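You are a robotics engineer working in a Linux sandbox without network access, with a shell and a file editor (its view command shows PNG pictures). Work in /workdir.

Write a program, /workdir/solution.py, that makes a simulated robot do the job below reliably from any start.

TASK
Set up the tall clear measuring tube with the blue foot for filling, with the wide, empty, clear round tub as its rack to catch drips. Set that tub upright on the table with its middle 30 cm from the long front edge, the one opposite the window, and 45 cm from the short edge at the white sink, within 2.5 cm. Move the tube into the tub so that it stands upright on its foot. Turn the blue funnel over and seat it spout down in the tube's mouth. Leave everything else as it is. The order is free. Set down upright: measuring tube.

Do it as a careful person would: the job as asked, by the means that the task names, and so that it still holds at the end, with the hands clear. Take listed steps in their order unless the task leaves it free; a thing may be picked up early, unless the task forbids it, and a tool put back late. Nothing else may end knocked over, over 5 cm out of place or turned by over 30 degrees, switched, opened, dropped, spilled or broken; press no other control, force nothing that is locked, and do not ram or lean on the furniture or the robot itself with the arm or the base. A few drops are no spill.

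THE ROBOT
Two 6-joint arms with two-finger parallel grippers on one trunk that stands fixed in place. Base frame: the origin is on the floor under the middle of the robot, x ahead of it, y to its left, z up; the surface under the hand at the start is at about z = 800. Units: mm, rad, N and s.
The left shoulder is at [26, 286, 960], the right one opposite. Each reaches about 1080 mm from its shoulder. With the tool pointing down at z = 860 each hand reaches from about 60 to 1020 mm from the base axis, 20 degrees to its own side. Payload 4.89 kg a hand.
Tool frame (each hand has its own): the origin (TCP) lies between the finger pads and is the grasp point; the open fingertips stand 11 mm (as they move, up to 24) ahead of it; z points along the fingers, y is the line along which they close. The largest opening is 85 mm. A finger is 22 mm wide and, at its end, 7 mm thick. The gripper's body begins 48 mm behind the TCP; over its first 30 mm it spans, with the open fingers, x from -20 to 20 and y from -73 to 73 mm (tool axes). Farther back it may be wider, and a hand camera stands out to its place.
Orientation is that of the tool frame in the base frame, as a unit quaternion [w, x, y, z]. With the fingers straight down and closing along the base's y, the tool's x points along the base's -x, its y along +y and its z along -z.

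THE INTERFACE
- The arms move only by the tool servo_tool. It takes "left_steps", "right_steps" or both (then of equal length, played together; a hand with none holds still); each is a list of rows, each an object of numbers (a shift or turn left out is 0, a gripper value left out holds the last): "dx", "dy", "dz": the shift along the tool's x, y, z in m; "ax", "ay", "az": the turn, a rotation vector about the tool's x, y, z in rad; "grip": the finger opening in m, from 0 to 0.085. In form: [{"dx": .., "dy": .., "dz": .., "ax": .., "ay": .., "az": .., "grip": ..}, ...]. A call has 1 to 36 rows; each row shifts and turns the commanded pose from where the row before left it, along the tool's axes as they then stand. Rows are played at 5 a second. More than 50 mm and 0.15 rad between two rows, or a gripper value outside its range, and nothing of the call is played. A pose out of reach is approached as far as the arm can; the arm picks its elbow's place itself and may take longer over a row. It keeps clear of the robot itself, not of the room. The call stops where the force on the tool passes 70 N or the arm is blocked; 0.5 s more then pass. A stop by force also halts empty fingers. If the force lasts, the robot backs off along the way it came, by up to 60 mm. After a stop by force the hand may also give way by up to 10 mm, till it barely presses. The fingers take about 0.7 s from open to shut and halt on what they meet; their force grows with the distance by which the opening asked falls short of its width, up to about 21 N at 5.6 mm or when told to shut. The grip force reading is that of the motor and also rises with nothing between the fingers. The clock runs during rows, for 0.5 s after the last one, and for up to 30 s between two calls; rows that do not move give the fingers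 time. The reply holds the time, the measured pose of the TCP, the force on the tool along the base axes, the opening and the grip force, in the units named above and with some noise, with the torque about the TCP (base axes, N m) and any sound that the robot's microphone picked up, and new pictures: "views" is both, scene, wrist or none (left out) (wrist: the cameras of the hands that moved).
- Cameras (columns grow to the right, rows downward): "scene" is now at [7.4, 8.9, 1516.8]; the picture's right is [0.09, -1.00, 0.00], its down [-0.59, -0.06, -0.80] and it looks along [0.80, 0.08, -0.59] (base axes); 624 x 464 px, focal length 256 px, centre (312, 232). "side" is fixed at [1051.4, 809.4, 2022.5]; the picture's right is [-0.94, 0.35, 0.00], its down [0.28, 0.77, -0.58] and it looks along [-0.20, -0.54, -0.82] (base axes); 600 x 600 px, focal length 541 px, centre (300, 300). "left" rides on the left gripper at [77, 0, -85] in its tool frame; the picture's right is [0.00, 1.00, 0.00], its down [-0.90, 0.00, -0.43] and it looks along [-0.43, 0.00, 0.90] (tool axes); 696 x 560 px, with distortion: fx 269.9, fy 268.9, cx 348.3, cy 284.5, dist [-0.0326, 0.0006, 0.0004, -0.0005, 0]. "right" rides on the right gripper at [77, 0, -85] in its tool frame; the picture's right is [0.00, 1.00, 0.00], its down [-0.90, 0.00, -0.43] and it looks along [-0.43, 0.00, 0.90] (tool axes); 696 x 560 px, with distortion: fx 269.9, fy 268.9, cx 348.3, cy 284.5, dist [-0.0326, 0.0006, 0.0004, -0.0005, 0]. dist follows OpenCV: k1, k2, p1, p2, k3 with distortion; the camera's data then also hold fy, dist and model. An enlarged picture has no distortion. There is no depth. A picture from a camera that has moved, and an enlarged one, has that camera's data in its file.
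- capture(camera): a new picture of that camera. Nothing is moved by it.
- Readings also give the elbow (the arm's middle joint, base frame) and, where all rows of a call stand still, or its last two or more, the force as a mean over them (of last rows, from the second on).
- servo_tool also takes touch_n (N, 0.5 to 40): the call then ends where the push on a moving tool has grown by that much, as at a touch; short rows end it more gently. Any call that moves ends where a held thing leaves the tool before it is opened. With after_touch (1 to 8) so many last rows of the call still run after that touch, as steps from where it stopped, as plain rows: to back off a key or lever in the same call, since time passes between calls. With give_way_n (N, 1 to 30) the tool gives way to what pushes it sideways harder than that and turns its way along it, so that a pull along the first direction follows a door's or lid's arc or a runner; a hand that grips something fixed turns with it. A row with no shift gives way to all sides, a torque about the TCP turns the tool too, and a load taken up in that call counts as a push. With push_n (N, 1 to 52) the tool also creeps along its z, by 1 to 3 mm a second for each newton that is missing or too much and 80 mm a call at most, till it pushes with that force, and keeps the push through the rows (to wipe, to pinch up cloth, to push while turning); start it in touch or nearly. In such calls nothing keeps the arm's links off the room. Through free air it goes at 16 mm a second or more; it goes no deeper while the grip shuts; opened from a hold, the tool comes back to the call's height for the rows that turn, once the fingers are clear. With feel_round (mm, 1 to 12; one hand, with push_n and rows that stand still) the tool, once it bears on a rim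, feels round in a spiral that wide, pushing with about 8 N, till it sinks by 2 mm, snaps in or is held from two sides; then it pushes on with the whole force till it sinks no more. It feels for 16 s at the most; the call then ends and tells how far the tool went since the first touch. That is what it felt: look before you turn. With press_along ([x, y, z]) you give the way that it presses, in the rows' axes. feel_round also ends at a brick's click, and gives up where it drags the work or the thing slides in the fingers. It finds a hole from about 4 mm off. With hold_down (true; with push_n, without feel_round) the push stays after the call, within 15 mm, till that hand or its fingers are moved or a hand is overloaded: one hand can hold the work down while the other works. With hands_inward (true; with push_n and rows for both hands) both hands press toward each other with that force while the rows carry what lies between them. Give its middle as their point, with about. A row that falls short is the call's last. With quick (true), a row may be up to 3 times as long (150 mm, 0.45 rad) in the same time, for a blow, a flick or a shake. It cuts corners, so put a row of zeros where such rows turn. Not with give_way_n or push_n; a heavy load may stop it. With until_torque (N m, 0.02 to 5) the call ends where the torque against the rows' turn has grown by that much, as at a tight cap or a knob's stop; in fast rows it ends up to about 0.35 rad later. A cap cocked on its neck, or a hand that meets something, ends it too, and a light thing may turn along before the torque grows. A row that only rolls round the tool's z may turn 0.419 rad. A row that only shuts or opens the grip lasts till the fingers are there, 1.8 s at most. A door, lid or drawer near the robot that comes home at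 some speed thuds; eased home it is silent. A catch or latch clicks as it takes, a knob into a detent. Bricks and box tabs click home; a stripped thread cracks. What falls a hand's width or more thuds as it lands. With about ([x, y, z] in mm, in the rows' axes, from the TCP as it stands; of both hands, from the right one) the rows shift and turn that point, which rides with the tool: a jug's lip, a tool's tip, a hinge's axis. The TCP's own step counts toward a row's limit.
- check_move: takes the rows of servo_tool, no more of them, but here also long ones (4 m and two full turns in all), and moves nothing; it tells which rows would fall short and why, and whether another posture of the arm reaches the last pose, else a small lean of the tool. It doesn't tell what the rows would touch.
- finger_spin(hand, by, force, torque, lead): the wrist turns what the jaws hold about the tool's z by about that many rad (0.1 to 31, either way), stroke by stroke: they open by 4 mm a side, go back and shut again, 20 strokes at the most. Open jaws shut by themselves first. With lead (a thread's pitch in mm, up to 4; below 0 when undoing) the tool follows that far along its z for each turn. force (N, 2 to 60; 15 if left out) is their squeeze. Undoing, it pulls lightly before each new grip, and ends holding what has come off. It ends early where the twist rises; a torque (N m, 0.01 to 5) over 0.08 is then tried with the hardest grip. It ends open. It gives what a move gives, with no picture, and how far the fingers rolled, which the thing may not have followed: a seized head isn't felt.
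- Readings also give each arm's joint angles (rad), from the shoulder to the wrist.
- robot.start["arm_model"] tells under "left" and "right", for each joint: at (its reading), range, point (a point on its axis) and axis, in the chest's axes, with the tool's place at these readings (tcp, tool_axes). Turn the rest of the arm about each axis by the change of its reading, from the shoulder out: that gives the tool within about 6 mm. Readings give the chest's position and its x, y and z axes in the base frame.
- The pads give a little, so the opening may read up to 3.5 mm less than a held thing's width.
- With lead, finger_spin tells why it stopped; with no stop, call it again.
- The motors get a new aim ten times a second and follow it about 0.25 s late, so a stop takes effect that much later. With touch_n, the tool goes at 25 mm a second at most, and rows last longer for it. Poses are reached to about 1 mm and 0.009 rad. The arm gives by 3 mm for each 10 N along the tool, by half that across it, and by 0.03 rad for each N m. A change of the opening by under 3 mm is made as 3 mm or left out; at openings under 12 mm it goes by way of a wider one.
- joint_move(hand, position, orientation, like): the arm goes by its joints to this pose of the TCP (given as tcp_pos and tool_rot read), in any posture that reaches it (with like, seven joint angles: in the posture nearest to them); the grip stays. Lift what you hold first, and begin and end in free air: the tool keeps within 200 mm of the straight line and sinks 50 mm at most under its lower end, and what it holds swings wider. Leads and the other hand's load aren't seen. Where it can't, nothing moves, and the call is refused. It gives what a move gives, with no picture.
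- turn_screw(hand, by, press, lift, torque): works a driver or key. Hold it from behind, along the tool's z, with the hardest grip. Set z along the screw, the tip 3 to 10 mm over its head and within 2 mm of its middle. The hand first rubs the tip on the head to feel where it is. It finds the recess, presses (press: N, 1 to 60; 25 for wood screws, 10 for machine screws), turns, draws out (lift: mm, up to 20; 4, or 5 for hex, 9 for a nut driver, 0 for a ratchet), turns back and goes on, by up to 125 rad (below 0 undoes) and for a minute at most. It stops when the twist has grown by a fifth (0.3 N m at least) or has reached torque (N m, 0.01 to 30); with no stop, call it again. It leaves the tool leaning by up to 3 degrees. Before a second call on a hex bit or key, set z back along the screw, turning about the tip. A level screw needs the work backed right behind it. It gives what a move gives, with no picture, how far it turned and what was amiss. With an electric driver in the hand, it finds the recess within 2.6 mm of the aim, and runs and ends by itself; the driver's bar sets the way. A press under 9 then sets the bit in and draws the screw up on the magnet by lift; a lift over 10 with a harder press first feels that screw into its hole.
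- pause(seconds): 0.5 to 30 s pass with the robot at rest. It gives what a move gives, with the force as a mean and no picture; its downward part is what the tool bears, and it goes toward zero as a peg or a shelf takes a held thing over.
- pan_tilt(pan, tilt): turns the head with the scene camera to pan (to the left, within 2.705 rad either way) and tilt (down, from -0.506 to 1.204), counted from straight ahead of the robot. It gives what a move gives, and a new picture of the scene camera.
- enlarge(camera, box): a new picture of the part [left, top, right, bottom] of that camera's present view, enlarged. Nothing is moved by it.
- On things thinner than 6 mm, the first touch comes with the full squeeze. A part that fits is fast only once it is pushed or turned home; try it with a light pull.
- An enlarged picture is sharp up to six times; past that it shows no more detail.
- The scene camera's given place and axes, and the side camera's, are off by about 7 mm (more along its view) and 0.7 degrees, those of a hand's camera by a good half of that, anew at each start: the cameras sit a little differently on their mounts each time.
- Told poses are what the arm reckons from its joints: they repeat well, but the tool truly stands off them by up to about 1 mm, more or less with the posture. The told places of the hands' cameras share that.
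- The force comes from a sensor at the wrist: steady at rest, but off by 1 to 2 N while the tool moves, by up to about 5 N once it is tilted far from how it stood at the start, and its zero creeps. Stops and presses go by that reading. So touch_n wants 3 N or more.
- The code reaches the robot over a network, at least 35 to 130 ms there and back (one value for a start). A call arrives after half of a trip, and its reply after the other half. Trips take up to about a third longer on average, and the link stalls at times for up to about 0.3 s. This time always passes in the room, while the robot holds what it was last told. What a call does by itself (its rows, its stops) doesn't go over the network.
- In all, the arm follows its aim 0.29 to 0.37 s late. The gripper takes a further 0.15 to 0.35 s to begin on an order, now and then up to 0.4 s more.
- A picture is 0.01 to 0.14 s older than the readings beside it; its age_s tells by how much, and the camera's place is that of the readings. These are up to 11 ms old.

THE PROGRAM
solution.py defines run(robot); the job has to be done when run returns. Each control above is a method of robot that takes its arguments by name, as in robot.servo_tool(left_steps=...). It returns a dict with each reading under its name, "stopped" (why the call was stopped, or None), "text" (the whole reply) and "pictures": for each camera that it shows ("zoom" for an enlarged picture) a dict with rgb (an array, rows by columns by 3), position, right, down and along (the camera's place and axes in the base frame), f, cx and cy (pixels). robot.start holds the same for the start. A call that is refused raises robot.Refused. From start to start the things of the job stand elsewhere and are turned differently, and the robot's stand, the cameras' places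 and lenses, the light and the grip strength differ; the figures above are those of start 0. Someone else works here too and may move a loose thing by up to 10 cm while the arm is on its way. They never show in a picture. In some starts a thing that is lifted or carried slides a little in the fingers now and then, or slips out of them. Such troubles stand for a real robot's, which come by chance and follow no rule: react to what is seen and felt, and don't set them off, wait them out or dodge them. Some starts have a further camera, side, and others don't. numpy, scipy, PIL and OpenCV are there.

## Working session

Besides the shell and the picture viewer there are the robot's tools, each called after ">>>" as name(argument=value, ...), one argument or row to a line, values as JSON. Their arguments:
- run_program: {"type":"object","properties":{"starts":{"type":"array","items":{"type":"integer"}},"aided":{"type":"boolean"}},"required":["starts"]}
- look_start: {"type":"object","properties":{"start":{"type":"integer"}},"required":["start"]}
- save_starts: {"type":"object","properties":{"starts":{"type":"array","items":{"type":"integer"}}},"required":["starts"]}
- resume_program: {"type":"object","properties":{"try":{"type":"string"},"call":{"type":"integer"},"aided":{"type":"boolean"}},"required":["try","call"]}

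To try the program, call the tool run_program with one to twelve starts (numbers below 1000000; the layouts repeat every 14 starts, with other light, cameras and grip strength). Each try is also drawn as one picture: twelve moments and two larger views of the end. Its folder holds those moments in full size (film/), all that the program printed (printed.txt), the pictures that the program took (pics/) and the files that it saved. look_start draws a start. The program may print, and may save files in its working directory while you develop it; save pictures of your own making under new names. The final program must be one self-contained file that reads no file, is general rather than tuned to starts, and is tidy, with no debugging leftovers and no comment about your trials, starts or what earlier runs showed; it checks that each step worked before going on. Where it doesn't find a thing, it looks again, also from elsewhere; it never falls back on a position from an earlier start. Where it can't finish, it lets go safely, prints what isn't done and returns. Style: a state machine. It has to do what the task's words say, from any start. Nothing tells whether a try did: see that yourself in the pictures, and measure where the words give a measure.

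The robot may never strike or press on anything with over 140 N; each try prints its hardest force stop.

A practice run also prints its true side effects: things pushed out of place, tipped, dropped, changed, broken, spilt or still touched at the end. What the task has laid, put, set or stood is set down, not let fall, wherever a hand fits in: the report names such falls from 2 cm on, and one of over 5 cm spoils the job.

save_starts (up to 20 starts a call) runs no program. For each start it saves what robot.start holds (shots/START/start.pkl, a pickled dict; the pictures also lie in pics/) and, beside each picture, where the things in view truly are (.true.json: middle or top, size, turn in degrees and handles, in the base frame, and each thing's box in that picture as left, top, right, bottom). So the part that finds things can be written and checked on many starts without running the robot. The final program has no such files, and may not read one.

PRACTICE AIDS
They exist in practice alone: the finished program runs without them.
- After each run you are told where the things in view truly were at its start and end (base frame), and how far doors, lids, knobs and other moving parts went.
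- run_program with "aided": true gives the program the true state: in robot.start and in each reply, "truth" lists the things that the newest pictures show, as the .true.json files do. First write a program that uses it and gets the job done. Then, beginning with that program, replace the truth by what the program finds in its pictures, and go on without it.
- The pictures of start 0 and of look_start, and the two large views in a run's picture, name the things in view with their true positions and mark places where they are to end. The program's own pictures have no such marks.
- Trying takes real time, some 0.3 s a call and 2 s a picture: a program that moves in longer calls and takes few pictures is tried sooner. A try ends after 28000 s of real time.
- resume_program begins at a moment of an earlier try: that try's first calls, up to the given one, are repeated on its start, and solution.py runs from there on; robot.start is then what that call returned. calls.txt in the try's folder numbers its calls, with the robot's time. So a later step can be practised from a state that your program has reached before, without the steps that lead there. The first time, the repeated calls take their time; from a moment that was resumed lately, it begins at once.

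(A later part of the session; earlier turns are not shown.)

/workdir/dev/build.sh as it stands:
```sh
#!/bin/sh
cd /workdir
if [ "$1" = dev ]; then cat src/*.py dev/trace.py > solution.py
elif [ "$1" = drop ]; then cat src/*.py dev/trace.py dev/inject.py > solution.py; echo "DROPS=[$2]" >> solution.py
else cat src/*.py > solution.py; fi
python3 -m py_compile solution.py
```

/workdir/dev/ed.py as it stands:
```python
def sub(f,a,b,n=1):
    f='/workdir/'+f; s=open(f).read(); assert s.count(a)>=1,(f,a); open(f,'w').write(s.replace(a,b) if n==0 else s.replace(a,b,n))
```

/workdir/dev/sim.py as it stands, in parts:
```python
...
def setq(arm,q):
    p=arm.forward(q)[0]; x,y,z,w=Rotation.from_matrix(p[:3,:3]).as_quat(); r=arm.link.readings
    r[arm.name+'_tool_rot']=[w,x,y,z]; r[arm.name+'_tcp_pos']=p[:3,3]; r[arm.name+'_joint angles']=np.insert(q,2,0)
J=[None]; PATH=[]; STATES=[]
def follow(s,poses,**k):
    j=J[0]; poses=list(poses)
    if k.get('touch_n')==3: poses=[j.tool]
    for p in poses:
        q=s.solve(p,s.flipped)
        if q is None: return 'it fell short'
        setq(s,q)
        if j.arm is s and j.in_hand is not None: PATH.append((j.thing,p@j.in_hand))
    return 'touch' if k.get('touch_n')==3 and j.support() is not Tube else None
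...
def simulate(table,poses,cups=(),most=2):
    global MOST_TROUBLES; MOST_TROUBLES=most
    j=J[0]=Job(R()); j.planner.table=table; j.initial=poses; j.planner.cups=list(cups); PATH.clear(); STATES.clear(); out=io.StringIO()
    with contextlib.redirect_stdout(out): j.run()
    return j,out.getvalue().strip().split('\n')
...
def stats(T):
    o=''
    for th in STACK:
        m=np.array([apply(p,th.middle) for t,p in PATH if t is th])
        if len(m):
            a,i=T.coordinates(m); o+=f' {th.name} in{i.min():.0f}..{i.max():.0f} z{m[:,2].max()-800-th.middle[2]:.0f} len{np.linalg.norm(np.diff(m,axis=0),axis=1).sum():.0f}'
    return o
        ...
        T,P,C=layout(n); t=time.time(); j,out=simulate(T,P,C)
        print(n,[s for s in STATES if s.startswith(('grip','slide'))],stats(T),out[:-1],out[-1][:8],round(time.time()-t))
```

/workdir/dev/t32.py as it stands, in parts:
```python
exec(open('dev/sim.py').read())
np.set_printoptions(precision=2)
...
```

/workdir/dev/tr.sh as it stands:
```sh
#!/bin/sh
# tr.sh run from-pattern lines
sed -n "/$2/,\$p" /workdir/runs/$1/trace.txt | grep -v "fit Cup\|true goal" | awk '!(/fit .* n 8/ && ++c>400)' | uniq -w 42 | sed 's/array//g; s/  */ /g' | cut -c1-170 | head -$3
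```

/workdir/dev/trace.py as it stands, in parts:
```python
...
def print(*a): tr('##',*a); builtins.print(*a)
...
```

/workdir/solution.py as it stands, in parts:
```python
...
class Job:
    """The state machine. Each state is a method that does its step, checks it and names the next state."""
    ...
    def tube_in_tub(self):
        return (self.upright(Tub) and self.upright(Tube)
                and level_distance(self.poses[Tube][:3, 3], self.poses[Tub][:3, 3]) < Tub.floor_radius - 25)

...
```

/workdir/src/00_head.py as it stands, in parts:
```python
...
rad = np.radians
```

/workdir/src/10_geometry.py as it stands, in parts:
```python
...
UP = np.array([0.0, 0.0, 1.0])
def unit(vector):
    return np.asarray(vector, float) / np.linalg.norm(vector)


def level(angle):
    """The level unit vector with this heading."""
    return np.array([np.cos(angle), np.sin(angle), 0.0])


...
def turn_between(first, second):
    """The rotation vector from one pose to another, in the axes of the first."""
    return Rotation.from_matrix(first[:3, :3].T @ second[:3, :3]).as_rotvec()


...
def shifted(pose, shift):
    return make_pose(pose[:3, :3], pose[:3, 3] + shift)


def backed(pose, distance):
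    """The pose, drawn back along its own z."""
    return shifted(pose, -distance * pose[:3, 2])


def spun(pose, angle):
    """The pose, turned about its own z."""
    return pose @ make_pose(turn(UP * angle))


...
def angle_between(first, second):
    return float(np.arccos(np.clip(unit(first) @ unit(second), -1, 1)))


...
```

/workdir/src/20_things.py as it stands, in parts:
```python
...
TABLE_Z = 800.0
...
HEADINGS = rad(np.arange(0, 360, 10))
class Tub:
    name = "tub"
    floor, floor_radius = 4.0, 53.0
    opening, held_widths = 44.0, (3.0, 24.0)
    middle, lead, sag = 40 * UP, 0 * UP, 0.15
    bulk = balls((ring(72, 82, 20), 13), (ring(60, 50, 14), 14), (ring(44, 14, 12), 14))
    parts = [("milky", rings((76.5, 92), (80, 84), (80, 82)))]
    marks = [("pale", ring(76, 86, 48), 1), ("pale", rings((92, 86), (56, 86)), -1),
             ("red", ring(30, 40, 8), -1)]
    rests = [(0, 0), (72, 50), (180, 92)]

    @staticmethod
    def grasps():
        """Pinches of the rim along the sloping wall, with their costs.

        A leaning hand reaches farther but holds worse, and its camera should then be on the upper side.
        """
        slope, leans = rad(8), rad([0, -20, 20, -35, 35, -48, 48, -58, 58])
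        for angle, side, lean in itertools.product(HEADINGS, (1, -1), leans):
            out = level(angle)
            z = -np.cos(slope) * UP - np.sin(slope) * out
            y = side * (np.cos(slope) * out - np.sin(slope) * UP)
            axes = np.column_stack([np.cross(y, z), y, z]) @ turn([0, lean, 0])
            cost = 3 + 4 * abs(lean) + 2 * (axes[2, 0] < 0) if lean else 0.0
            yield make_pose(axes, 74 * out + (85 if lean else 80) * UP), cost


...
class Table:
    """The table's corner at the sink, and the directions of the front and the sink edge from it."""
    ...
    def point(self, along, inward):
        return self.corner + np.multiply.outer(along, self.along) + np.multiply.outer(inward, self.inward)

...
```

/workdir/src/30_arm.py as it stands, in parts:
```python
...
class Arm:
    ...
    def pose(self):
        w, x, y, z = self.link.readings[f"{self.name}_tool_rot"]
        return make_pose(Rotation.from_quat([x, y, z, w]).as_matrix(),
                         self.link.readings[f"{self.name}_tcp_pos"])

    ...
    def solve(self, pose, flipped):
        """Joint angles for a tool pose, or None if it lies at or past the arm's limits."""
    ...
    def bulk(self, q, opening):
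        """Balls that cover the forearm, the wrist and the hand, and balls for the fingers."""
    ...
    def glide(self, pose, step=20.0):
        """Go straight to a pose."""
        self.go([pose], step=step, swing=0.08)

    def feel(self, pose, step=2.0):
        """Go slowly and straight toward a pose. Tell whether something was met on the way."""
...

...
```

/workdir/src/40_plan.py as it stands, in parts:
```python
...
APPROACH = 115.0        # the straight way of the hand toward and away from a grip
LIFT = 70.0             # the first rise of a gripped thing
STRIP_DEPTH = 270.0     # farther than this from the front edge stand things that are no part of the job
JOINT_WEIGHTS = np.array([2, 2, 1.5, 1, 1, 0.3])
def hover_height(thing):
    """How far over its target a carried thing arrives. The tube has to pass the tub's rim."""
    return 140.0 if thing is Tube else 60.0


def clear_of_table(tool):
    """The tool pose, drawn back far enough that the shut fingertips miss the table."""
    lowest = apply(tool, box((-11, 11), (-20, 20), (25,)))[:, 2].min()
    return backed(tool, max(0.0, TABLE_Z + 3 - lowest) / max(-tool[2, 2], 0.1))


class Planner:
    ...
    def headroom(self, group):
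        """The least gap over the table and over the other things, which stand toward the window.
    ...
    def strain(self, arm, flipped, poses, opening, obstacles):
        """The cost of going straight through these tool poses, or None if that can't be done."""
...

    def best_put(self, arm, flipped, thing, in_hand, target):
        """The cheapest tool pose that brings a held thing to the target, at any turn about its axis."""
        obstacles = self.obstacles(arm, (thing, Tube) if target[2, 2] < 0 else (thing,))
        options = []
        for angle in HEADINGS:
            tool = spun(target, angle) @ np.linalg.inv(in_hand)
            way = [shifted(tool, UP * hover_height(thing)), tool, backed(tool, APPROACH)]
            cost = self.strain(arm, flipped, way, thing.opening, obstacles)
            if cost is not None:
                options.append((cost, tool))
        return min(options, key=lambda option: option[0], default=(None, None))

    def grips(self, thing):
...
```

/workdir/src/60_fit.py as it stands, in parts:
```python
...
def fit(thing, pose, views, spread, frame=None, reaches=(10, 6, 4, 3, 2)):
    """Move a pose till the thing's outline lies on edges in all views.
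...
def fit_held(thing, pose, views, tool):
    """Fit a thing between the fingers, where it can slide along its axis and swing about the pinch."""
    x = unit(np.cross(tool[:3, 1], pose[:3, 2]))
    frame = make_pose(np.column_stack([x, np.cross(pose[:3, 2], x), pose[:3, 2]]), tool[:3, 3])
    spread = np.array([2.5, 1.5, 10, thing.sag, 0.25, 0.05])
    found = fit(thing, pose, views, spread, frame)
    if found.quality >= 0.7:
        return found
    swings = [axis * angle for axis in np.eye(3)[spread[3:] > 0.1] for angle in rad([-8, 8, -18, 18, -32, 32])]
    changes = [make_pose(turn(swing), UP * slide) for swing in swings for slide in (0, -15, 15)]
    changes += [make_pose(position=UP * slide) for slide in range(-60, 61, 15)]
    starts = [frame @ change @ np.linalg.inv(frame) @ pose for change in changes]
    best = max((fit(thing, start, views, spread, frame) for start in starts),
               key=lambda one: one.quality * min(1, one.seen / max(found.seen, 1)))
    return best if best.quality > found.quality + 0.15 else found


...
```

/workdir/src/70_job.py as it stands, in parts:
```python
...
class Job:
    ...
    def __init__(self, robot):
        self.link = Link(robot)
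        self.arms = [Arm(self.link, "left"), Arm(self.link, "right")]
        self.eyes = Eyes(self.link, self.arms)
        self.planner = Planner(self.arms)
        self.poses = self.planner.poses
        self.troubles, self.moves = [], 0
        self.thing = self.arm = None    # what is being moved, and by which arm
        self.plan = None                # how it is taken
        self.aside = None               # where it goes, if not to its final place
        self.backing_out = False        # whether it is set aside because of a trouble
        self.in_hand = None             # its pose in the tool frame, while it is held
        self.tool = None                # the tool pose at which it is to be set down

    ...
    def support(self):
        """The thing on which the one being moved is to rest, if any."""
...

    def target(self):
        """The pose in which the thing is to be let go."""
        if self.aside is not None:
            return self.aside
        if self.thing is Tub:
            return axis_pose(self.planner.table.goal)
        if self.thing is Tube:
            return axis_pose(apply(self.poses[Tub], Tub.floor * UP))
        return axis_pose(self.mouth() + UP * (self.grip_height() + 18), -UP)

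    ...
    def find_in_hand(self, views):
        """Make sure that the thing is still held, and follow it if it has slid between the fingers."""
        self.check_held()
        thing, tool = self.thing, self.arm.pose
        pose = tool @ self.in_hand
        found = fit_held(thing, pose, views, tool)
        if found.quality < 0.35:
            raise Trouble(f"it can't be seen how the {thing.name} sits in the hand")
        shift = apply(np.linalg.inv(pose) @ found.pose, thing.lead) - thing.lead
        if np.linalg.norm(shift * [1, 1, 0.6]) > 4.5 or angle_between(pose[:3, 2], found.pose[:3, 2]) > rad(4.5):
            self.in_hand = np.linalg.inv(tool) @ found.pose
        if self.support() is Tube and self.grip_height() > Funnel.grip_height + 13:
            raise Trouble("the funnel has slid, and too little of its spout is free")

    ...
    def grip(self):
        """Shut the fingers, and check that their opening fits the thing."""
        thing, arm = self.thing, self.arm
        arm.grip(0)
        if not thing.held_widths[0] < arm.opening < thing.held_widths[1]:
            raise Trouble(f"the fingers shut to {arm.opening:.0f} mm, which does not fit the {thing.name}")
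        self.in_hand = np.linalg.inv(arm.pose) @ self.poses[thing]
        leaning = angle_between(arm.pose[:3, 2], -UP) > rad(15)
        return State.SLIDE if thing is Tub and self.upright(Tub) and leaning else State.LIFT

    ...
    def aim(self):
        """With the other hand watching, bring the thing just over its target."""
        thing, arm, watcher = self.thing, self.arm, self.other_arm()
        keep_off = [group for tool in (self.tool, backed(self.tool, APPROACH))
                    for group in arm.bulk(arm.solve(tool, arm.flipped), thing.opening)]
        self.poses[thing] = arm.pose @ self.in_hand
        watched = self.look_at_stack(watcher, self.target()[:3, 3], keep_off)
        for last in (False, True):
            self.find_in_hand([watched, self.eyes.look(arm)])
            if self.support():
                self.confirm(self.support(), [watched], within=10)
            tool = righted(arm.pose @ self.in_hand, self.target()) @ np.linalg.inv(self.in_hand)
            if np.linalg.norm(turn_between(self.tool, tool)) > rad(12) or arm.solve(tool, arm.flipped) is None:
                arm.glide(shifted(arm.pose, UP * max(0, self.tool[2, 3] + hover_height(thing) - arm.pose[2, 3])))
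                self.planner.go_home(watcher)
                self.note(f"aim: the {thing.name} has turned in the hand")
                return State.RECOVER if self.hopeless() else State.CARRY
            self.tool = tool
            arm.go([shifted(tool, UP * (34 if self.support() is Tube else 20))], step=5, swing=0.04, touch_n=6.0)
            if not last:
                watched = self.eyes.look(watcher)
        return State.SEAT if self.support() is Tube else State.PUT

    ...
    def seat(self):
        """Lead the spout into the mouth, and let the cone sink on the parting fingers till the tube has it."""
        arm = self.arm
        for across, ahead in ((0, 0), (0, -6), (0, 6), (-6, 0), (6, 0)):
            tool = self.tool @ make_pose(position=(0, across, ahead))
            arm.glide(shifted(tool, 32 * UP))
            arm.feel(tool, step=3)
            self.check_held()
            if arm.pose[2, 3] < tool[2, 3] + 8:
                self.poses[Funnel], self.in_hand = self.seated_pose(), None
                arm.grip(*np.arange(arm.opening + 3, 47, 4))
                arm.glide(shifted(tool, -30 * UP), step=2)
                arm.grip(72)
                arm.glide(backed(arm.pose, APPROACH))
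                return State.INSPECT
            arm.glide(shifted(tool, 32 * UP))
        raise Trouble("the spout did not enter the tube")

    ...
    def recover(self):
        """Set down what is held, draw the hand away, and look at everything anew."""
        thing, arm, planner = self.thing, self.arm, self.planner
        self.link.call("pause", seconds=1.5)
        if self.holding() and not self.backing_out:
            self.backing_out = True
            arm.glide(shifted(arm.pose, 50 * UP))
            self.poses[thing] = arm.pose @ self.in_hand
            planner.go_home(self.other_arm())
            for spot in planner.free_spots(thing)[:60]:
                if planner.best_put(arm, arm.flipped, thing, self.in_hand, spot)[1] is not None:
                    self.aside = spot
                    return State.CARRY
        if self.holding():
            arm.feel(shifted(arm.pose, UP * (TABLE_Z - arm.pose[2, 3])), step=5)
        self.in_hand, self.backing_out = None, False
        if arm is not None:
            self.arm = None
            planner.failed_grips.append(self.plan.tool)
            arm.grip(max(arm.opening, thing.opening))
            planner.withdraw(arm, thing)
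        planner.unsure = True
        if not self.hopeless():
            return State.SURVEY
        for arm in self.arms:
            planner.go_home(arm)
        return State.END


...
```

```bash
cd /workdir && python3 - <<'E'
exec(open('dev/ed.py').read())
sub('src/40_plan.py','''def clear_of_table(tool):''','''def way_out(tool, seating):
    """The tool's poses from a release on. Under a funnel that is seated it first sinks, then leaves level."""
    if not seating:
        return [tool, backed(tool, APPROACH)]
    sunk = shifted(tool, -SINK * UP)
    return [tool, sunk, shifted(sunk, -APPROACH * unit(tool[:3, 2] * [1, 1, 0]))]


def clear_of_table(tool):''')
sub('src/40_plan.py','''STRIP_DEPTH = 270.0 ''','''SINK = 30.0             # how far the parted fingers go down to leave the funnel in the tube
STRIP_DEPTH = 270.0 ''')
sub('src/40_plan.py','''    def best_put(self, arm, flipped, thing, in_hand, target):
        """The cheapest tool pose that brings a held thing to the target, at any turn about its axis."""
        obstacles = self.obstacles(arm, (thing, Tube) if target[2, 2] < 0 else (thing,))
        options = []
        for angle in HEADINGS:
            tool = spun(target, angle) @ np.linalg.inv(in_hand)
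            way = [shifted(tool, UP * hover_height(thing)), tool, backed(tool, APPROACH)]
            cost = self.strain(arm, flipped, way, thing.opening, obstacles)
            if cost is not None:
                options.append((cost, tool))
        return min(options, key=lambda option: option[0], default=(None, None))
''','''    def put_cost(self, arm, flipped, thing, tool, seating):
        """The cost of letting go of a thing at this tool pose, or None if that can't be done."""
        obstacles = self.obstacles(arm, (thing, Tube) if seating else (thing,))
        way = [shifted(tool, UP * hover_height(thing))] + way_out(tool, seating)
        return self.strain(arm, flipped, way, thing.opening, obstacles)

    def best_put(self, arm, flipped, thing, in_hand, target):
        """The cheapest tool pose that brings a held thing to the target, at any turn about its axis."""
        tools = [spun(target, angle) @ np.linalg.inv(in_hand) for angle in HEADINGS]
        options = [(self.put_cost(arm, flipped, thing, tool, seating=target[2, 2] < 0), tool) for tool in tools]
        return min((option for option in options if option[0] is not None),
                   key=lambda option: option[0], default=(None, None))
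''')
sub('src/60_fit.py','''    found = fit(thing, pose, views, spread, frame)
    if found.quality >= 0.7:
''','''    found = fit(thing, pose, views, spread, frame)
    if found.seen < 50:     # too little is in sight to tell a swing
        spread[3:] = 0.02
        found = fit(thing, pose, views, spread, frame)
    if found.quality >= 0.7:
''')
sub('src/70_job.py','''        self.tool = None                # the tool pose''','''        self.slid = False               # whether it has left the pose in which it was gripped
        self.tool = None                # the tool pose''')
sub('src/70_job.py','''        if np.linalg.norm(shift * [1, 1, 0.6]) > 4.5 or angle_between(pose[:3, 2], found.pose[:3, 2]) > rad(4.5):
            self.in_hand = np.linalg.inv(tool) @ found.pose
        if self.support() is Tube and self''','''        swing = angle_between(pose[:3, 2], found.pose[:3, 2])
        if self.slid or np.linalg.norm(shift * [1, 1, 0.6]) > 4.5 or swing > rad(4.5):
            self.in_hand, self.slid = np.linalg.inv(tool) @ found.pose, True
        if self.seating() and self''')
sub('src/70_job.py','''        self.in_hand = np.linalg.inv(arm.pose) @ self.poses[thing]
''','''        self.in_hand, self.slid = np.linalg.inv(arm.pose) @ self.poses[thing], False
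''')
sub('src/70_job.py','''    def target(self):
''','''    def seating(self):
        return self.support() is Tube

    def target(self):
''')
sub('src/70_job.py','''        keep_off = [group for tool in (self.tool, backed(self.tool, APPROACH))
''','''        keep_off = [group for tool in way_out(self.tool, self.seating())
''')
sub('src/70_job.py','''            if np.linalg.norm(turn_between(self.tool, tool)) > rad(12) or arm.solve(tool, arm.flipped) is None:
''','''            if (np.linalg.norm(turn_between(self.tool, tool)) > rad(12)
                    or self.planner.put_cost(arm, arm.flipped, thing, tool, self.seating()) is None):
''')
sub('src/70_job.py','(34 if self.support() is Tube else 20)','(34 if self.seating() else 20)')
sub('src/70_job.py','State.SEAT if self.support() is Tube else','State.SEAT if self.seating() else')
sub('src/70_job.py','''                arm.grip(*np.arange(arm.opening + 3, 47, 4))
                arm.glide(shifted(tool, -30 * UP), step=2)
                arm.grip(72)
                arm.glide(backed(arm.pose, APPROACH))
''','''                _, sunk, clear = way_out(tool, seating=True)
                arm.grip(*np.arange(arm.opening + 3, 47, 4))
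                arm.glide(sunk, step=2)
                arm.grip(72)
                arm.glide(clear)
''')
sub('src/70_job.py','''            arm.feel(shifted(arm.pose, UP * (TABLE_Z - arm.pose[2, 3])), step=5)
''','''            arm.feel(shifted(arm.pose, -UP * max(0.0, planner.headroom(arm.present_bulk) - 4)), step=5)
''')
sub('dev/sim.py',"        setq(s,q)\n        if j.arm","        setq(s,q); b=s.bulk(q,s.opening)[0]; h=b[:,2]-b[:,3]-800; LOW[:]=min(LOW[0],h[:11].min()),min(LOW[1],h[11:].min())\n        if j.arm")
sub('dev/sim.py',"J=[None];","LOW=[999,999]; J=[None];")
sub('dev/sim.py',"PATH.clear();","PATH.clear(); LOW[:]=999,999;")
sub('dev/sim.py',"stats(T),out[:-1]","np.round(LOW),out[:-1]")
E
dev/build.sh dev; timeout 500 python3 dev/sim.py | cut -c1-220
```

```text
0 ['grip:lu p82 c-0', 'grip:lu p45 c-45', 'grip:lu p8 c82'] [54. 22.] [] Done: th 3
1 ['grip:lu p82 c-0', 'grip:lu p45 c-45', 'grip:lu p8 c82'] [54. 22.] [] Done: th 3
2 ['grip:lu p82 c-0', 'grip:lu p45 c-45', 'grip:lu p8 c82'] [54. 22.] [] Done: th 3
3 ['grip:lu p82 c-0', 'grip:lu p45 c-45', 'grip:lu p8 c82'] [54. 22.] [] Done: th 3
4 ['grip:lu p82 c-0', 'grip:lu p45 c-45', 'grip:lu p8 c82'] [54. 22.] [] Done: th 3
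5 ['grip:lu p82 c-0', 'grip:lu p45 c-45', 'grip:lu p8 c82'] [54. 22.] [] Done: th 3
6 ['grip:lu p82 c-0', 'grip:lu p45 c-45', 'grip:lu p8 c82'] [54. 22.] [] Done: th 3
7 ['grip:lu p54 c35', 'slide', 'grip:lu p82 c-0', 'grip:ru p45 c-45', 'grip:lf p8 c82'] [118.  22.] [] Done: th 3
8 ['grip:lu p82 c-0', 'grip:ru p45 c-45', 'grip:lu p8 c82'] [54. 22.] [] Done: th 3
9 ['grip:lu p82 c-0', 'grip:lu p45 c-45', 'grip:lu p8 c82'] [54. 22.] [] Done: th 3
10 ['grip:ru p82 c-0', 'grip:lu p45 c-45', 'grip:lu p8 c82'] [54. 22.] [] Done: th 3
11 ['grip:lu p54 c35', 'slide', 'grip:lu p82 c-0', 'grip:lu p45 c-45', 'grip:lf p8 c82'] [118.  22.] [] Done: th 3
12 ['grip:lu p82 c-0', 'grip:lu p45 c-45', 'grip:lu p8 c82'] [54. 22.] [] Done: th 3
13 ['grip:lu p82 c0', 'grip:lu p45 c-45', 'grip:lu p8 c82'] [54. 22.] [] Done: th 3
```

>>> run_program(
  starts=[3006,3003,3010,5101,5102,5103,5104,5105,5106,5107,5108,5109],
  aided=true,
)

```text
start 3006: the program ran to its end; ended at 249 s after 138 calls; force stops 0; side effects: none; picture: runs/023_start3006/film.png
truly, at the start (base frame, mm): clean dye tub middle [779.0, -8.0, 846.0], turned 4.0 degrees; mixing area top [1032.0, -127.0, 800.0], turned -135.0 degrees; measuring cylinder middle [542.0, -109.0, 925.0], turned -38.0 degrees; funnel middle [590.0, 85.0, 862.0], turned 56.0 degrees
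truly, at the end (base frame, mm): clean dye tub middle [742.0, -87.0, 846.0], turned -26.0 degrees; mixing area top [1032.0, -127.0, 800.0], turned -135.0 degrees; measuring cylinder middle [741.0, -88.0, 929.0], turned -33.0 degrees; funnel middle [735.0, -80.0, 1060.0], turned 130.0 degrees
truly, parts that move: kitchen scale tare button slides from 0 (shut) to 2 (open) mm: -0 at the start, -0 to -0 on the way, -0 at the end; kettle lid turns from 0 (shut) to 82 (open) degrees: -0 at the start, -0 to -0 on the way, -0 at the end; plant sprayer trigger turns from 0 (shut) to 20 (open) degrees: -0 at the start, -0 to -0 on the way, -0 at the end
approach: the funnel is not seen where it should be
Done: the tub is at its place, with the tube in it and the funnel seated.

start 3003: the program ran to its end; ended at 252 s after 136 calls; force stops 0; side effects: none; picture: runs/023_start3003/film.png
truly, at the start (base frame, mm): clean dye tub middle [1079.0, 290.0, 846.0], turned 32.0 degrees; mixing area top [1174.0, -127.0, 800.0], turned -135.0 degrees; measuring cylinder middle [568.0, -245.0, 925.0], turned 159.0 degrees; funnel middle [916.0, 151.0, 862.0], turned -141.0 degrees
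truly, at the end (base frame, mm): clean dye tub middle [884.0, -86.0, 846.0], turned 6.0 degrees; mixing area top [1174.0, -127.0, 800.0], turned -135.0 degrees; measuring cylinder middle [882.0, -86.0, 929.0], turned -172.0 degrees; funnel middle [886.0, -76.0, 1060.0], turned 71.0 degrees
truly, parts that move: kettle lid turns from 0 (shut) to 82 (open) degrees: -0 at the start, -0 to -0 on the way, -0 at the end; kitchen scale tare button slides from 0 (shut) to 2 (open) mm: -0 at the start, -0 to -0 on the way, -0 at the end; plant sprayer trigger turns from 0 (shut) to 20 (open) degrees: -0 at the start, -0 to -0 on the way, -0 at the end
Done: the tub is at its place, with the tube in it and the funnel seated.

start 3010: the program ran to its end; ended at 203 s after 116 calls; force stops 0; side effects: none; picture: runs/023_start3010/film.png
truly, at the start (base frame, mm): clean dye tub middle [797.0, 207.0, 846.0], turned -139.0 degrees; mixing area top [1103.0, -127.0, 800.0], turned -135.0 degrees; measuring cylinder middle [574.0, -164.0, 925.0], turned -106.0 degrees; funnel middle [649.0, 55.0, 862.0], turned -22.0 degrees
truly, at the end (base frame, mm): clean dye tub middle [811.0, -88.0, 846.0], turned -113.0 degrees; mixing area top [1103.0, -127.0, 800.0], turned -135.0 degrees; measuring cylinder middle [809.0, -87.0, 929.0], turned -86.0 degrees; funnel middle [804.0, -96.0, 1060.0], turned -122.0 degrees
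truly, parts that move: kitchen scale tare button slides from 0 (shut) to 2 (open) mm: -0 at the start, -0 to -0 on the way, -0 at the end; kettle lid turns from 0 (shut) to 82 (open) degrees: -0 at the start, -0 to -0 on the way, -0 at the end; plant sprayer trigger turns from 0 (shut) to 20 (open) degrees: -0 at the start, -0 to -0 on the way, -0 at the end
Done: the tub is at its place, with the tube in it and the funnel seated.

start 5101: the program ran to its end; ended at 195 s after 113 calls; force stops 0; side effects: none; picture: runs/023_start5101/film.png
truly, at the start (base frame, mm): clean dye tub middle [917.0, 293.0, 846.0], turned 148.0 degrees; mixing area top [1068.0, -163.0, 800.0], turned -135.0 degrees; measuring cylinder middle [533.0, -256.0, 925.0], turned -6.0 degrees; funnel middle [688.0, 56.0, 862.0], turned 101.0 degrees
truly, at the end (base frame, mm): clean dye tub middle [776.0, -123.0, 846.0], turned 148.0 degrees; mixing area top [1068.0, -163.0, 800.0], turned -135.0 degrees; measuring cylinder middle [777.0, -122.0, 929.0], turned 11.0 degrees; funnel middle [775.0, -112.0, 1060.0], turned 102.0 degrees
truly, parts that move: kitchen scale tare button slides from 0 (shut) to 2 (open) mm: -0 at the start, -0 to -0 on the way, -0 at the end; kettle lid turns from 0 (shut) to 82 (open) degrees: -0 at the start, -0 to -0 on the way, -0 at the end; plant sprayer trigger turns from 0 (shut) to 20 (open) degrees: -0 at the start, -0 to -0 on the way, -0 at the end
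Done: the tub is at its place, with the tube in it and the funnel seated.

start 5102: the program ran to its end; ended at 262 s after 144 calls; force stops 0; side effects: none; picture: runs/023_start5102/film.png
truly, at the start (base frame, mm): clean dye tub middle [929.0, 252.0, 846.0], turned -110.0 degrees; mixing area top [1068.0, -92.0, 800.0], turned -135.0 degrees; measuring cylinder middle [479.0, -210.0, 925.0], turned 54.0 degrees; funnel middle [682.0, 191.0, 862.0], turned -132.0 degrees
truly, at the end (base frame, mm): clean dye tub middle [779.0, -50.0, 846.0], turned 166.0 degrees; mixing area top [1068.0, -92.0, 800.0], turned -135.0 degrees; measuring cylinder middle [779.0, -50.0, 929.0], turned 79.0 degrees; funnel middle [790.0, -50.0, 1061.0], turned 1.0 degrees
truly, parts that move: kitchen scale tare button slides from 0 (shut) to 2 (open) mm: -0 at the start, -0 to -0 on the way, -0 at the end; kettle lid turns from 0 (shut) to 82 (open) degrees: -0 at the start, -0 to -0 on the way, -0 at the end; plant sprayer trigger turns from 0 (shut) to 20 (open) degrees: -0 at the start, -0 to -0 on the way, -0 at the end
approach: the tub is not seen where it should be
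Done: the tub is at its place, with the tube in it and the funnel seated.

start 5103: the program ran to its end; ended at 305 s after 166 calls; force stops 0; side effects: none; picture: runs/023_start5103/film.png
truly, at the start (base frame, mm): clean dye tub middle [1079.0, 290.0, 846.0], turned 32.0 degrees; mixing area top [1174.0, -127.0, 800.0], turned -135.0 degrees; measuring cylinder middle [568.0, -245.0, 925.0], turned 159.0 degrees; funnel middle [916.0, 151.0, 862.0], turned -141.0 degrees
truly, at the end (base frame, mm): clean dye tub middle [882.0, -89.0, 846.0], turned 5.0 degrees; mixing area top [1174.0, -127.0, 800.0], turned -135.0 degrees; measuring cylinder middle [881.0, -88.0, 929.0], turned 176.0 degrees; funnel middle [883.0, -78.0, 1060.0], turned 80.0 degrees
truly, parts that move: kettle lid turns from 0 (shut) to 82 (open) degrees: -0 at the start, -0 to -0 on the way, -0 at the end; kitchen scale tare button slides from 0 (shut) to 2 (open) mm: -0 at the start, -0 to -0 on the way, -0 at the end; plant sprayer trigger turns from 0 (shut) to 20 (open) degrees: -0 at the start, -0 to -0 on the way, -0 at the end
approach: the tub is not seen where it should be
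Done: the tub is at its place, with the tube in it and the funnel seated.

start 5104: the program ran to its end; ended at 190 s after 113 calls; force stops 0; side effects: none; picture: runs/023_start5104/film.png
truly, at the start (base frame, mm): clean dye tub middle [996.0, 282.0, 846.0], turned -165.0 degrees; mixing area top [1068.0, -163.0, 800.0], turned -135.0 degrees; measuring cylinder middle [575.0, -104.0, 925.0], turned 51.0 degrees; funnel middle [627.0, 59.0, 862.0], turned -66.0 degrees
truly, at the end (base frame, mm): clean dye tub middle [779.0, -118.0, 846.0], turned 148.0 degrees; mixing area top [1068.0, -163.0, 800.0], turned -135.0 degrees; measuring cylinder middle [781.0, -116.0, 929.0], turned 58.0 degrees; funnel middle [782.0, -126.0, 1061.0], turned -86.0 degrees
truly, parts that move: kitchen scale tare button slides from 0 (shut) to 2 (open) mm: -0 at the start, -0 to -0 on the way, -0 at the end; kettle lid turns from 0 (shut) to 82 (open) degrees: -0 at the start, -0 to -0 on the way, -0 at the end; plant sprayer trigger turns from 0 (shut) to 20 (open) degrees: -0 at the start, -0 to -0 on the way, -0 at the end
Done: the tub is at its place, with the tube in it and the funnel seated.

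start 5105: the program ran to its end; ended at 256 s after 143 calls; force stops 0; side effects: none; picture: runs/023_start5105/film.png
truly, at the start (base frame, mm): clean dye tub middle [870.0, 330.0, 846.0], turned -162.0 degrees; mixing area top [1068.0, -92.0, 800.0], turned -135.0 degrees; measuring cylinder middle [555.0, -203.0, 925.0], turned -139.0 degrees; funnel middle [660.0, 167.0, 862.0], turned -120.0 degrees
truly, at the end (base frame, mm): clean dye tub middle [779.0, -49.0, 846.0], turned -158.0 degrees; mixing area top [1068.0, -92.0, 800.0], turned -135.0 degrees; measuring cylinder middle [778.0, -47.0, 929.0], turned -123.0 degrees; funnel middle [787.0, -51.0, 1062.0], turned -18.0 degrees
truly, parts that move: kitchen scale tare button slides from 0 (shut) to 2 (open) mm: -0 at the start, -0 to -0 on the way, -0 at the end; kettle lid turns from 0 (shut) to 82 (open) degrees: -0 at the start, -0 to -0 on the way, -0 at the end; plant sprayer trigger turns from 0 (shut) to 20 (open) degrees: -0 at the start, -0 to -0 on the way, -0 at the end
approach: the tub is not seen where it should be
Done: the tub is at its place, with the tube in it and the funnel seated.

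start 5106: the program ran to its end; ended at 246 s after 138 calls; force stops 0; side effects: none; picture: runs/023_start5106/film.png
truly, at the start (base frame, mm): clean dye tub middle [779.0, -8.0, 846.0], turned 4.0 degrees; mixing area top [1032.0, -127.0, 800.0], turned -135.0 degrees; measuring cylinder middle [542.0, -109.0, 925.0], turned -38.0 degrees; funnel middle [590.0, 85.0, 862.0], turned 56.0 degrees
truly, at the end (base frame, mm): clean dye tub middle [743.0, -87.0, 846.0], turned -27.0 degrees; mixing area top [1032.0, -127.0, 800.0], turned -135.0 degrees; measuring cylinder middle [742.0, -87.0, 929.0], turned -31.0 degrees; funnel middle [732.0, -84.0, 1060.0], turned 161.0 degrees
truly, parts that move: kitchen scale tare button slides from 0 (shut) to 2 (open) mm: -0 at the start, -0 to -0 on the way, -0 at the end; kettle lid turns from 0 (shut) to 82 (open) degrees: -0 at the start, -0 to -0 on the way, -0 at the end; plant sprayer trigger turns from 0 (shut) to 20 (open) degrees: -0 at the start, -0 to -0 on the way, -0 at the end
approach: the funnel is not seen where it should be
Done: the tub is at its place, with the tube in it and the funnel seated.

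start 5107: the program ran to its end; ended at 241 s after 136 calls; force stops 0; side effects: none; picture: runs/023_start5107/film.png
truly, at the start (base frame, mm): clean dye tub middle [1067.0, 418.0, 846.0], turned 69.0 degrees; mixing area top [1138.0, -92.0, 800.0], turned -135.0 degrees; measuring cylinder middle [675.0, 6.0, 925.0], turned -171.0 degrees; funnel middle [823.0, 235.0, 862.0], turned -41.0 degrees
truly, at the end (base frame, mm): clean dye tub middle [849.0, -52.0, 846.0], turned -14.0 degrees; mixing area top [1138.0, -92.0, 800.0], turned -135.0 degrees; measuring cylinder middle [850.0, -52.0, 929.0], turned -171.0 degrees; funnel middle [859.0, -55.0, 1060.0], turned -22.0 degrees
truly, parts that move: kettle lid turns from 0 (shut) to 82 (open) degrees: -0 at the start, -0 to -0 on the way, -0 at the end; kitchen scale tare button slides from 0 (shut) to 2 (open) mm: -0 at the start, -0 to -0 on the way, -0 at the end; plant sprayer trigger turns from 0 (shut) to 20 (open) degrees: -0 at the start, -0 to -0 on the way, -0 at the end
Done: the tub is at its place, with the tube in it and the funnel seated.

start 5108: the program ran to its end; ended at 261 s after 143 calls; force stops 0; side effects: none; picture: runs/023_start5108/film.png
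truly, at the start (base frame, mm): clean dye tub middle [1018.0, 318.0, 846.0], turned -75.0 degrees; mixing area top [1103.0, -127.0, 800.0], turned -135.0 degrees; measuring cylinder middle [511.0, -239.0, 925.0], turned -158.0 degrees; funnel middle [744.0, 164.0, 862.0], turned -148.0 degrees
truly, at the end (base frame, mm): clean dye tub middle [807.0, -85.0, 846.0], turned -133.0 degrees; mixing area top [1103.0, -127.0, 800.0], turned -135.0 degrees; measuring cylinder middle [806.0, -86.0, 929.0], turned -146.0 degrees; funnel middle [816.0, -83.0, 1062.0], turned 18.0 degrees
truly, parts that move: kitchen scale tare button slides from 0 (shut) to 2 (open) mm: -0 at the start, -0 to -0 on the way, -0 at the end; kettle lid turns from 0 (shut) to 82 (open) degrees: -0 at the start, -0 to -0 on the way, -0 at the end; plant sprayer trigger turns from 0 (shut) to 20 (open) degrees: -0 at the start, -0 to -0 on the way, -0 at the end
approach: the funnel is not seen where it should be
Done: the tub is at its place, with the tube in it and the funnel seated.

start 5109: the program ran to its end; ended at 200 s after 113 calls; force stops 0; side effects: none; picture: runs/023_start5109/film.png
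truly, at the start (base frame, mm): clean dye tub middle [938.0, 337.0, 846.0], turned -150.0 degrees; mixing area top [1032.0, -127.0, 800.0], turned -135.0 degrees; measuring cylinder middle [476.0, -161.0, 925.0], turned -101.0 degrees; funnel middle [648.0, 84.0, 862.0], turned 87.0 degrees
truly, at the end (base frame, mm): clean dye tub middle [742.0, -88.0, 846.0], turned 165.0 degrees; mixing area top [1032.0, -127.0, 800.0], turned -135.0 degrees; measuring cylinder middle [741.0, -89.0, 929.0], turned -78.0 degrees; funnel middle [733.0, -82.0, 1060.0], turned 142.0 degrees
truly, parts that move: kitchen scale tare button slides from 0 (shut) to 2 (open) mm: -0 at the start, -0 to -0 on the way, -0 at the end; kettle lid turns from 0 (shut) to 82 (open) degrees: -0 at the start, -0 to -0 on the way, -0 at the end; plant sprayer trigger turns from 0 (shut) to 20 (open) degrees: -0 at the start, -0 to -0 on the way, -0 at the end
Done: the tub is at its place, with the tube in it and the funnel seated.
```

```bash
cd /workdir && cat > dev/marg.py <<'E'
import glob,re,sys,numpy as np,collections
D=collections.defaultdict(list)
for f in sorted(sum([glob.glob(f'runs/{r}_*/trace.txt') for r in sys.argv[1:]],[])):
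    L=open(f).read().split('\n'); run=f.split('/')[1]; T={}; st=''; best={}
    for i,l in enumerate(L):
        if l and l[0] not in ' #':
            st=l.split()[0]
            m=re.match(r"lift_(\w+).*, ([\d.]+)\)",l)
            if m: D['width '+m[1]].append((float(m[2]),run))
        m=re.match(r'\s+truth (\w+) \[(.*?)\]',l)
        if m: T[m[1]]=np.array(eval(m[2]))
        m=re.match(r'\s+(fit|held) (\w+) pic \d+ n (\d+) q ([\d.]+) seen (\d+) \w+ \[(.*?)\]',l)
        if m and m[2]!='Cup':
            q=float(m[4]); p=np.array(m[6].split(),float); n=m[2].lower()
            if st.startswith('survey'):
                if n in T:
                    ok=np.linalg.norm((p-T[n])[:2])<30
                    if ok: best[n]=max(best.get(n,0),q)
                    else: D['survey false '+n].append((-q,run))
            elif not L[i+1].startswith('##'): D[f'{st.split("_")[0]} {m[1]} {n}'].append((q,run))
            else: D[f'rejected {st} {n}'].append((-q,run))
        if l.startswith('   poses') and st.startswith('survey'):
            for n,q in best.items(): D['survey '+n].append((q,run))
            best={}
        m=re.search(r'goal \[(.*?)\] cups',l)
        if m: g=np.array(m[1].split(),float)
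        m=re.search(r'true goal \[(.*?)\]',l)
        if m: tg=np.array(m[1].split(),float)
    D['goal err'].append((-round(np.linalg.norm(g-tg),1),run)); D['tub err'].append((-round(np.linalg.norm((T['tub']-tg)[:2]),1),run))
    D['tube off'].append((-round(np.linalg.norm((T['tub']-T['tube'])[:2]),1),run))
for k,v in sorted(D.items()):
    v.sort(); print(k.ljust(34),len(v),'min',v[0],v[min(1,len(v)-1)][0],'med',v[len(v)//2][0],'max',v[-1][0])
E
python3 dev/marg.py 017 021 022 023
```

```text
aim fit tub                        96 min (0.86, '017_start42') 0.86 med 0.94 max 0.98
aim fit tube                       96 min (0.74, '021_start210') 0.74 med 0.81 max 0.86
aim held funnel                    100 min (0.78, '017_start49') 0.8 med 0.96 max 0.99
aim held tub                       96 min (0.8, '022_start3010') 0.82 med 0.94 max 1.0
aim held tube                      96 min (0.7, '017_start45') 0.7 med 0.79 max 0.86
approach fit funnel                263 min (0.92, '022_start3002') 0.92 med 0.96 max 1.0
approach fit tub                   295 min (0.78, '021_start203') 0.84 med 1.0 max 1.0
approach fit tube                  240 min (0.76, '021_start203') 0.76 med 0.86 max 0.99
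goal err                           48 min (np.float64(-6.6), '021_start209') -6.1 med -3.7 max -1.9
inspect fit funnel                 47 min (0.79, '022_start3008') 0.79 med 0.85 max 0.9
inspect fit tub                    152 min (0.89, '023_start5107') 0.92 med 0.96 max 1.0
inspect fit tube                   95 min (0.59, '023_start3010') 0.61 med 0.66 max 0.73
lift held funnel                   48 min (0.98, '022_start3007') 0.99 med 1.0 max 1.0
lift held tub                      48 min (0.77, '017_start43') 0.85 med 0.94 max 1.0
lift held tube                     48 min (0.75, '021_start205') 0.75 med 0.82 max 0.92
rejected aim_tub tub               1 min (-0.94, '022_start3010') -0.94 med -0.94 max -0.94
rejected approach_funnel funnel    7 min (-0.19, '023_start5108') -0.13 med -0.11 max -0.05
rejected approach_tub tub          5 min (-0.26, '023_start5103') -0.24 med -0.22 max -0.17
rejected lift_funnel funnel        3 min (-1.0, '021_start203') -0.84 med -0.84 max -0.67
survey false tub                   9 min (-0.61, '022_start3007') -0.58 med -0.56 max -0.55
survey funnel                      65 min (0.76, '022_start3006') 0.93 med 0.95 max 0.96
survey tub                         65 min (0.94, '022_start3003') 0.94 med 0.98 max 0.99
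survey tube                        65 min (0.75, '022_start3003') 0.76 med 0.89 max 0.96
tub err                            48 min (np.float64(-9.6), '021_start207') -9.6 med -4.7 max -2.6
tube off                           48 min (np.float64(-3.0), '017_start45') -2.8 med -1.4 max -0.0
width funnel                       52 min (17.8, '022_start3004') 17.9 med 18.3 max 18.5
width tub                          48 min (3.8, '023_start5105') 3.9 med 12.0 max 14.4
width tube                         48 min (29.1, '021_start200') 29.1 med 30.1 max 31.9
```

```bash
cd /workdir && for d in runs/01[7-9]* runs/02[123]*; do grep -E "^(slide|lift|carry|aim|put)_tub " $d/trace.txt | sed -E "s/_tub.*, ([0-9.]+)\)/ \1/" | tr '\n' ' '; echo $d; done | awk '{m=99; for(i=2;i<NF;i+=2) if($i<m)m=$i; print m,$0}' | sort -n | head -22; grep -h "^recover" runs/01[6-9]*/trace.txt runs/02*/trace.txt | sed -E "s/ call.*, ([0-9.]+)\)/ \1/" | sort | uniq -c | awk '$3<10'; dev/tr.sh 023_start5105 grip_tub 20 | cut -c1-140
```

```text
3.8 lift 3.8 carry 3.8 aim 3.8 put 3.8 runs/023_start5105
3.9 lift 3.9 carry 3.9 aim 3.9 put 3.9 runs/021_start205
4.0 lift 4.0 carry 4.0 aim 4.0 put 4.0 runs/022_start3005
4.0 slide 14.4 lift 4.0 carry 4.0 aim 4.0 put 4.0 runs/021_start207
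4.0 slide 5.9 lift 4.3 carry 4.3 aim 4.0 put 4.0 runs/023_start5107
4.3 lift 4.8 carry 4.3 aim 4.8 put 4.8 runs/018_start9
4.7 lift 5.7 carry 5.7 aim 5.2 put 4.7 runs/021_start204
5.1 lift 5.1 carry 5.1 aim 5.1 put 5.1 runs/023_start5102
5.1 slide 15.6 lift 5.9 carry 5.1 aim 5.1 put 5.1 runs/019_start11
5.2 lift 5.2 carry 5.2 aim 5.2 put 5.2 runs/017_start51
5.2 lift 5.2 carry 5.2 aim 5.2 put 5.2 runs/021_start201
5.6 lift 5.6 carry 5.6 aim 5.6 put 5.6 runs/022_start3004
5.6 lift 5.6 carry 5.6 aim 5.6 put 5.6 runs/023_start5109
5.6 slide 5.6 lift 12.4 carry 13.3 aim 14.3 put 14.3 runs/022_start3003
5.6 slide 5.6 lift 12.9 lift 5.6 carry 5.6 aim 5.6 put 5.6 runs/018_start7
5.7 lift 5.7 carry 5.7 aim 6.0 put 6.0 runs/022_start3009
5.9 lift 5.9 carry 5.9 aim 5.9 put 5.9 runs/023_start5104
6.0 lift 6.0 carry 6.0 aim 6.0 put 6.0 runs/017_start50
6.0 lift 6.0 carry 6.0 aim 6.0 put 6.0 runs/023_start5108
6.0 lift 6.0 carry 6.0 aim 6.4 put 6.4 runs/017_start46
6.0 lift 6.0 carry 6.4 aim 6.4 put 6.4 runs/021_start209
6.0 slide 6.0 lift 13.2 carry 13.2 aim 13.2 put 13.2 runs/017_start49
      7 recover_funnel 0.0
      2 recover_tub 0.0
      8 recover_tube 0.0
grip_tub call 61 t 112.5 ('left', False, 44.4)
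 truth tub [809.0, 270.0, 846.0] yaw -161.0 tilt 0 [800.0, 892.0]
lift_tub call 62 t 114.7 ('left', False, 3.8)
 truth tub [809.0, 269.0, 915.0] yaw -161.0 tilt 1 [868.0, 962.0]
 held Tub pic 24 n 1 q 0.95 seen 73 lead [808.8 264.5 865.8] d [ 0.5 -0.8 -3.5] turn 1.2
carry_tub call 64 t 116.9 ('left', False, 3.8)
 truth tub [777.0, -49.0, 907.0] yaw -159.0 tilt 0 [860.0, 954.0]
aim_tub call 65 t 120.5 ('left', False, 3.8)
 held Tub pic 26 n 2 q 0.93 seen 161 lead [776.2 -51.7 859.5] d [-0.4 1.8 -1.6] turn 0.8
 truth tub [779.0, -49.0, 866.0] yaw -158.0 tilt 1 [818.0, 913.0]
 held Tub pic 28 n 2 q 0.97 seen 162 lead [777.9 -50.3 818.4] d [-0.4 3. -1.5] turn 0.3
 truth tub [779.0, -49.0, 866.0] yaw -158.0 tilt 0 [820.0, 913.0]
put_tub call 72 t 128.6 ('left', False, 3.8)
 stopped: stopped in row 15 (left hand): the force on the tool changed by as much as was asked; the commanded pose now lies on the row's lin
 truth tub [779.0, -49.0, 846.0] yaw -158.0 tilt 0 [800.0, 892.0]
inspect_tub call 75 t 136.7 ('left', False, 44.1)
 fit Tub pic 30 n 2 q 0.99 seen 242 pos [777.6 -48.8 800. ] d [-0.3 4.8 0. ] tilt 0.0
 poses [('tub', ([777.6, -48.8, 800. ]), 0), ('tube', ([ 554.7, -203. , 800. ]), 0), ('funnel', ([663.8, 176. , 800. ]), 0)] goal [777.8 -53
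choose_tub call 80 t 145.8 None
approach_tube call 80 t 145.8 None
```

```bash
cd /workdir && sed -i 's/held_widths = 44.0, (3.0, 24.0)/held_widths = 44.0, (2.0, 24.0)/' src/20_things.py && grep -n held_widths src/20_things.py && dev/build.sh dev && cat >> solution.py <<'E'
OFF=[np.array([-55.,45.,0])]
Table.goal=property(lambda s:s.point(450,300)+OFF[0])
_c=Job.choose
def choose(s):
    if s.tube_in_tub(): OFF[0]=np.zeros(3)
    return _c(s)
Job.choose=choose
E
```

```text
6:#   held_widths  the least and the greatest opening at which they really hold it
23:    opening, held_widths = 44.0, (2.0, 24.0)
50:    opening, held_widths = 64.0, (24.0, 36.0)
72:    opening, held_widths = 64.0, (9.0, 26.0)
```

>>> run_program(
  starts=[0,7,10,13],
  aided=true,
)

```text
start 0: the program ran to its end; ended at 348 s after 203 calls; force stops 0; side effects: none; picture: runs/024_start0/film.png
truly, at the start (base frame, mm): clean dye tub middle [797.0, 207.0, 846.0], turned -139.0 degrees; mixing area top [1103.0, -127.0, 800.0], turned -135.0 degrees; measuring cylinder middle [574.0, -164.0, 925.0], turned -106.0 degrees; funnel middle [649.0, 55.0, 862.0], turned -22.0 degrees
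truly, at the end (base frame, mm): clean dye tub middle [811.0, -85.0, 846.0], turned -133.0 degrees; mixing area top [1103.0, -127.0, 800.0], turned -135.0 degrees; measuring cylinder middle [811.0, -86.0, 929.0], turned -95.0 degrees; funnel middle [805.0, -94.0, 1060.0], turned -130.0 degrees
truly, parts that move: kitchen scale tare button slides from 0 (shut) to 2 (open) mm: -0 at the start, -0 to -0 on the way, -0 at the end; kettle lid turns from 0 (shut) to 82 (open) degrees: -0 at the start, -0 to -0 on the way, -0 at the end; plant sprayer trigger turns from 0 (shut) to 20 (open) degrees: -0 at the start, -0 to -0 on the way, -0 at the end
Done: the tub is at its place, with the tube in it and the funnel seated.

start 7: the program ran to its end; ended at 436 s after 250 calls; force stops 0; side effects: none; picture: runs/024_start7/film.png
truly, at the start (base frame, mm): clean dye tub middle [1079.0, 290.0, 846.0], turned 32.0 degrees; mixing area top [1174.0, -127.0, 800.0], turned -135.0 degrees; measuring cylinder middle [568.0, -245.0, 925.0], turned 159.0 degrees; funnel middle [916.0, 151.0, 862.0], turned -141.0 degrees
truly, at the end (base frame, mm): clean dye tub middle [878.0, -91.0, 846.0], turned -120.0 degrees; mixing area top [1174.0, -127.0, 800.0], turned -135.0 degrees; measuring cylinder middle [877.0, -91.0, 929.0], turned 164.0 degrees; funnel middle [880.0, -81.0, 1060.0], turned 73.0 degrees
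truly, parts that move: kettle lid turns from 0 (shut) to 82 (open) degrees: -0 at the start, -0 to -0 on the way, -0 at the end; kitchen scale tare button slides from 0 (shut) to 2 (open) mm: -0 at the start, -0 to -0 on the way, -0 at the end; plant sprayer trigger turns from 0 (shut) to 20 (open) degrees: -0 at the start, -0 to -0 on the way, -0 at the end
approach: the tub is not seen where it should be
recover: servo_tool was refused: 0.0851 is not a number from 0 to 0.085
Done: the tub is at its place, with the tube in it and the funnel seated.

start 10: the program ran to its end; ended at 386 s after 233 calls; force stops 0; side effects: none; picture: runs/024_start10/film.png
truly, at the start (base frame, mm): clean dye tub middle [779.0, -8.0, 846.0], turned 4.0 degrees; mixing area top [1032.0, -127.0, 800.0], turned -135.0 degrees; measuring cylinder middle [542.0, -109.0, 925.0], turned -38.0 degrees; funnel middle [590.0, 85.0, 862.0], turned 56.0 degrees
truly, at the end (base frame, mm): clean dye tub middle [741.0, -89.0, 846.0], turned -30.0 degrees; mixing area top [1032.0, -127.0, 800.0], turned -135.0 degrees; measuring cylinder middle [741.0, -89.0, 929.0], turned -31.0 degrees; funnel middle [735.0, -81.0, 1060.0], turned 126.0 degrees
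truly, parts that move: kitchen scale tare button slides from 0 (shut) to 2 (open) mm: -0 at the start, -0 to -0 on the way, -0 at the end; kettle lid turns from 0 (shut) to 82 (open) degrees: -0 at the start, -0 to -0 on the way, -0 at the end; plant sprayer trigger turns from 0 (shut) to 20 (open) degrees: -0 at the start, -0 to -0 on the way, -0 at the end
approach: the tub is not seen where it should be
Done: the tub is at its place, with the tube in it and the funnel seated.

start 13: the program ran to its end; ended at 381 s after 237 calls; force stops 0; side effects: none; picture: runs/024_start13/film.png
truly, at the start (base frame, mm): clean dye tub middle [938.0, 337.0, 846.0], turned -150.0 degrees; mixing area top [1032.0, -127.0, 800.0], turned -135.0 degrees; measuring cylinder middle [476.0, -161.0, 925.0], turned -101.0 degrees; funnel middle [648.0, 84.0, 862.0], turned 87.0 degrees
truly, at the end (base frame, mm): clean dye tub middle [741.0, -86.0, 846.0], turned 135.0 degrees; mixing area top [1032.0, -127.0, 800.0], turned -135.0 degrees; measuring cylinder middle [742.0, -86.0, 929.0], turned -84.0 degrees; funnel middle [735.0, -79.0, 1060.0], turned 135.0 degrees
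truly, parts that move: kitchen scale tare button slides from 0 (shut) to 2 (open) mm: -0 at the start, -0 to -0 on the way, -0 at the end; kettle lid turns from 0 (shut) to 82 (open) degrees: -0 at the start, -0 to -0 on the way, -0 at the end; plant sprayer trigger turns from 0 (shut) to 20 (open) degrees: -0 at the start, -0 to -0 on the way, -0 at the end
Done: the tub is at its place, with the tube in it and the funnel seated.
```

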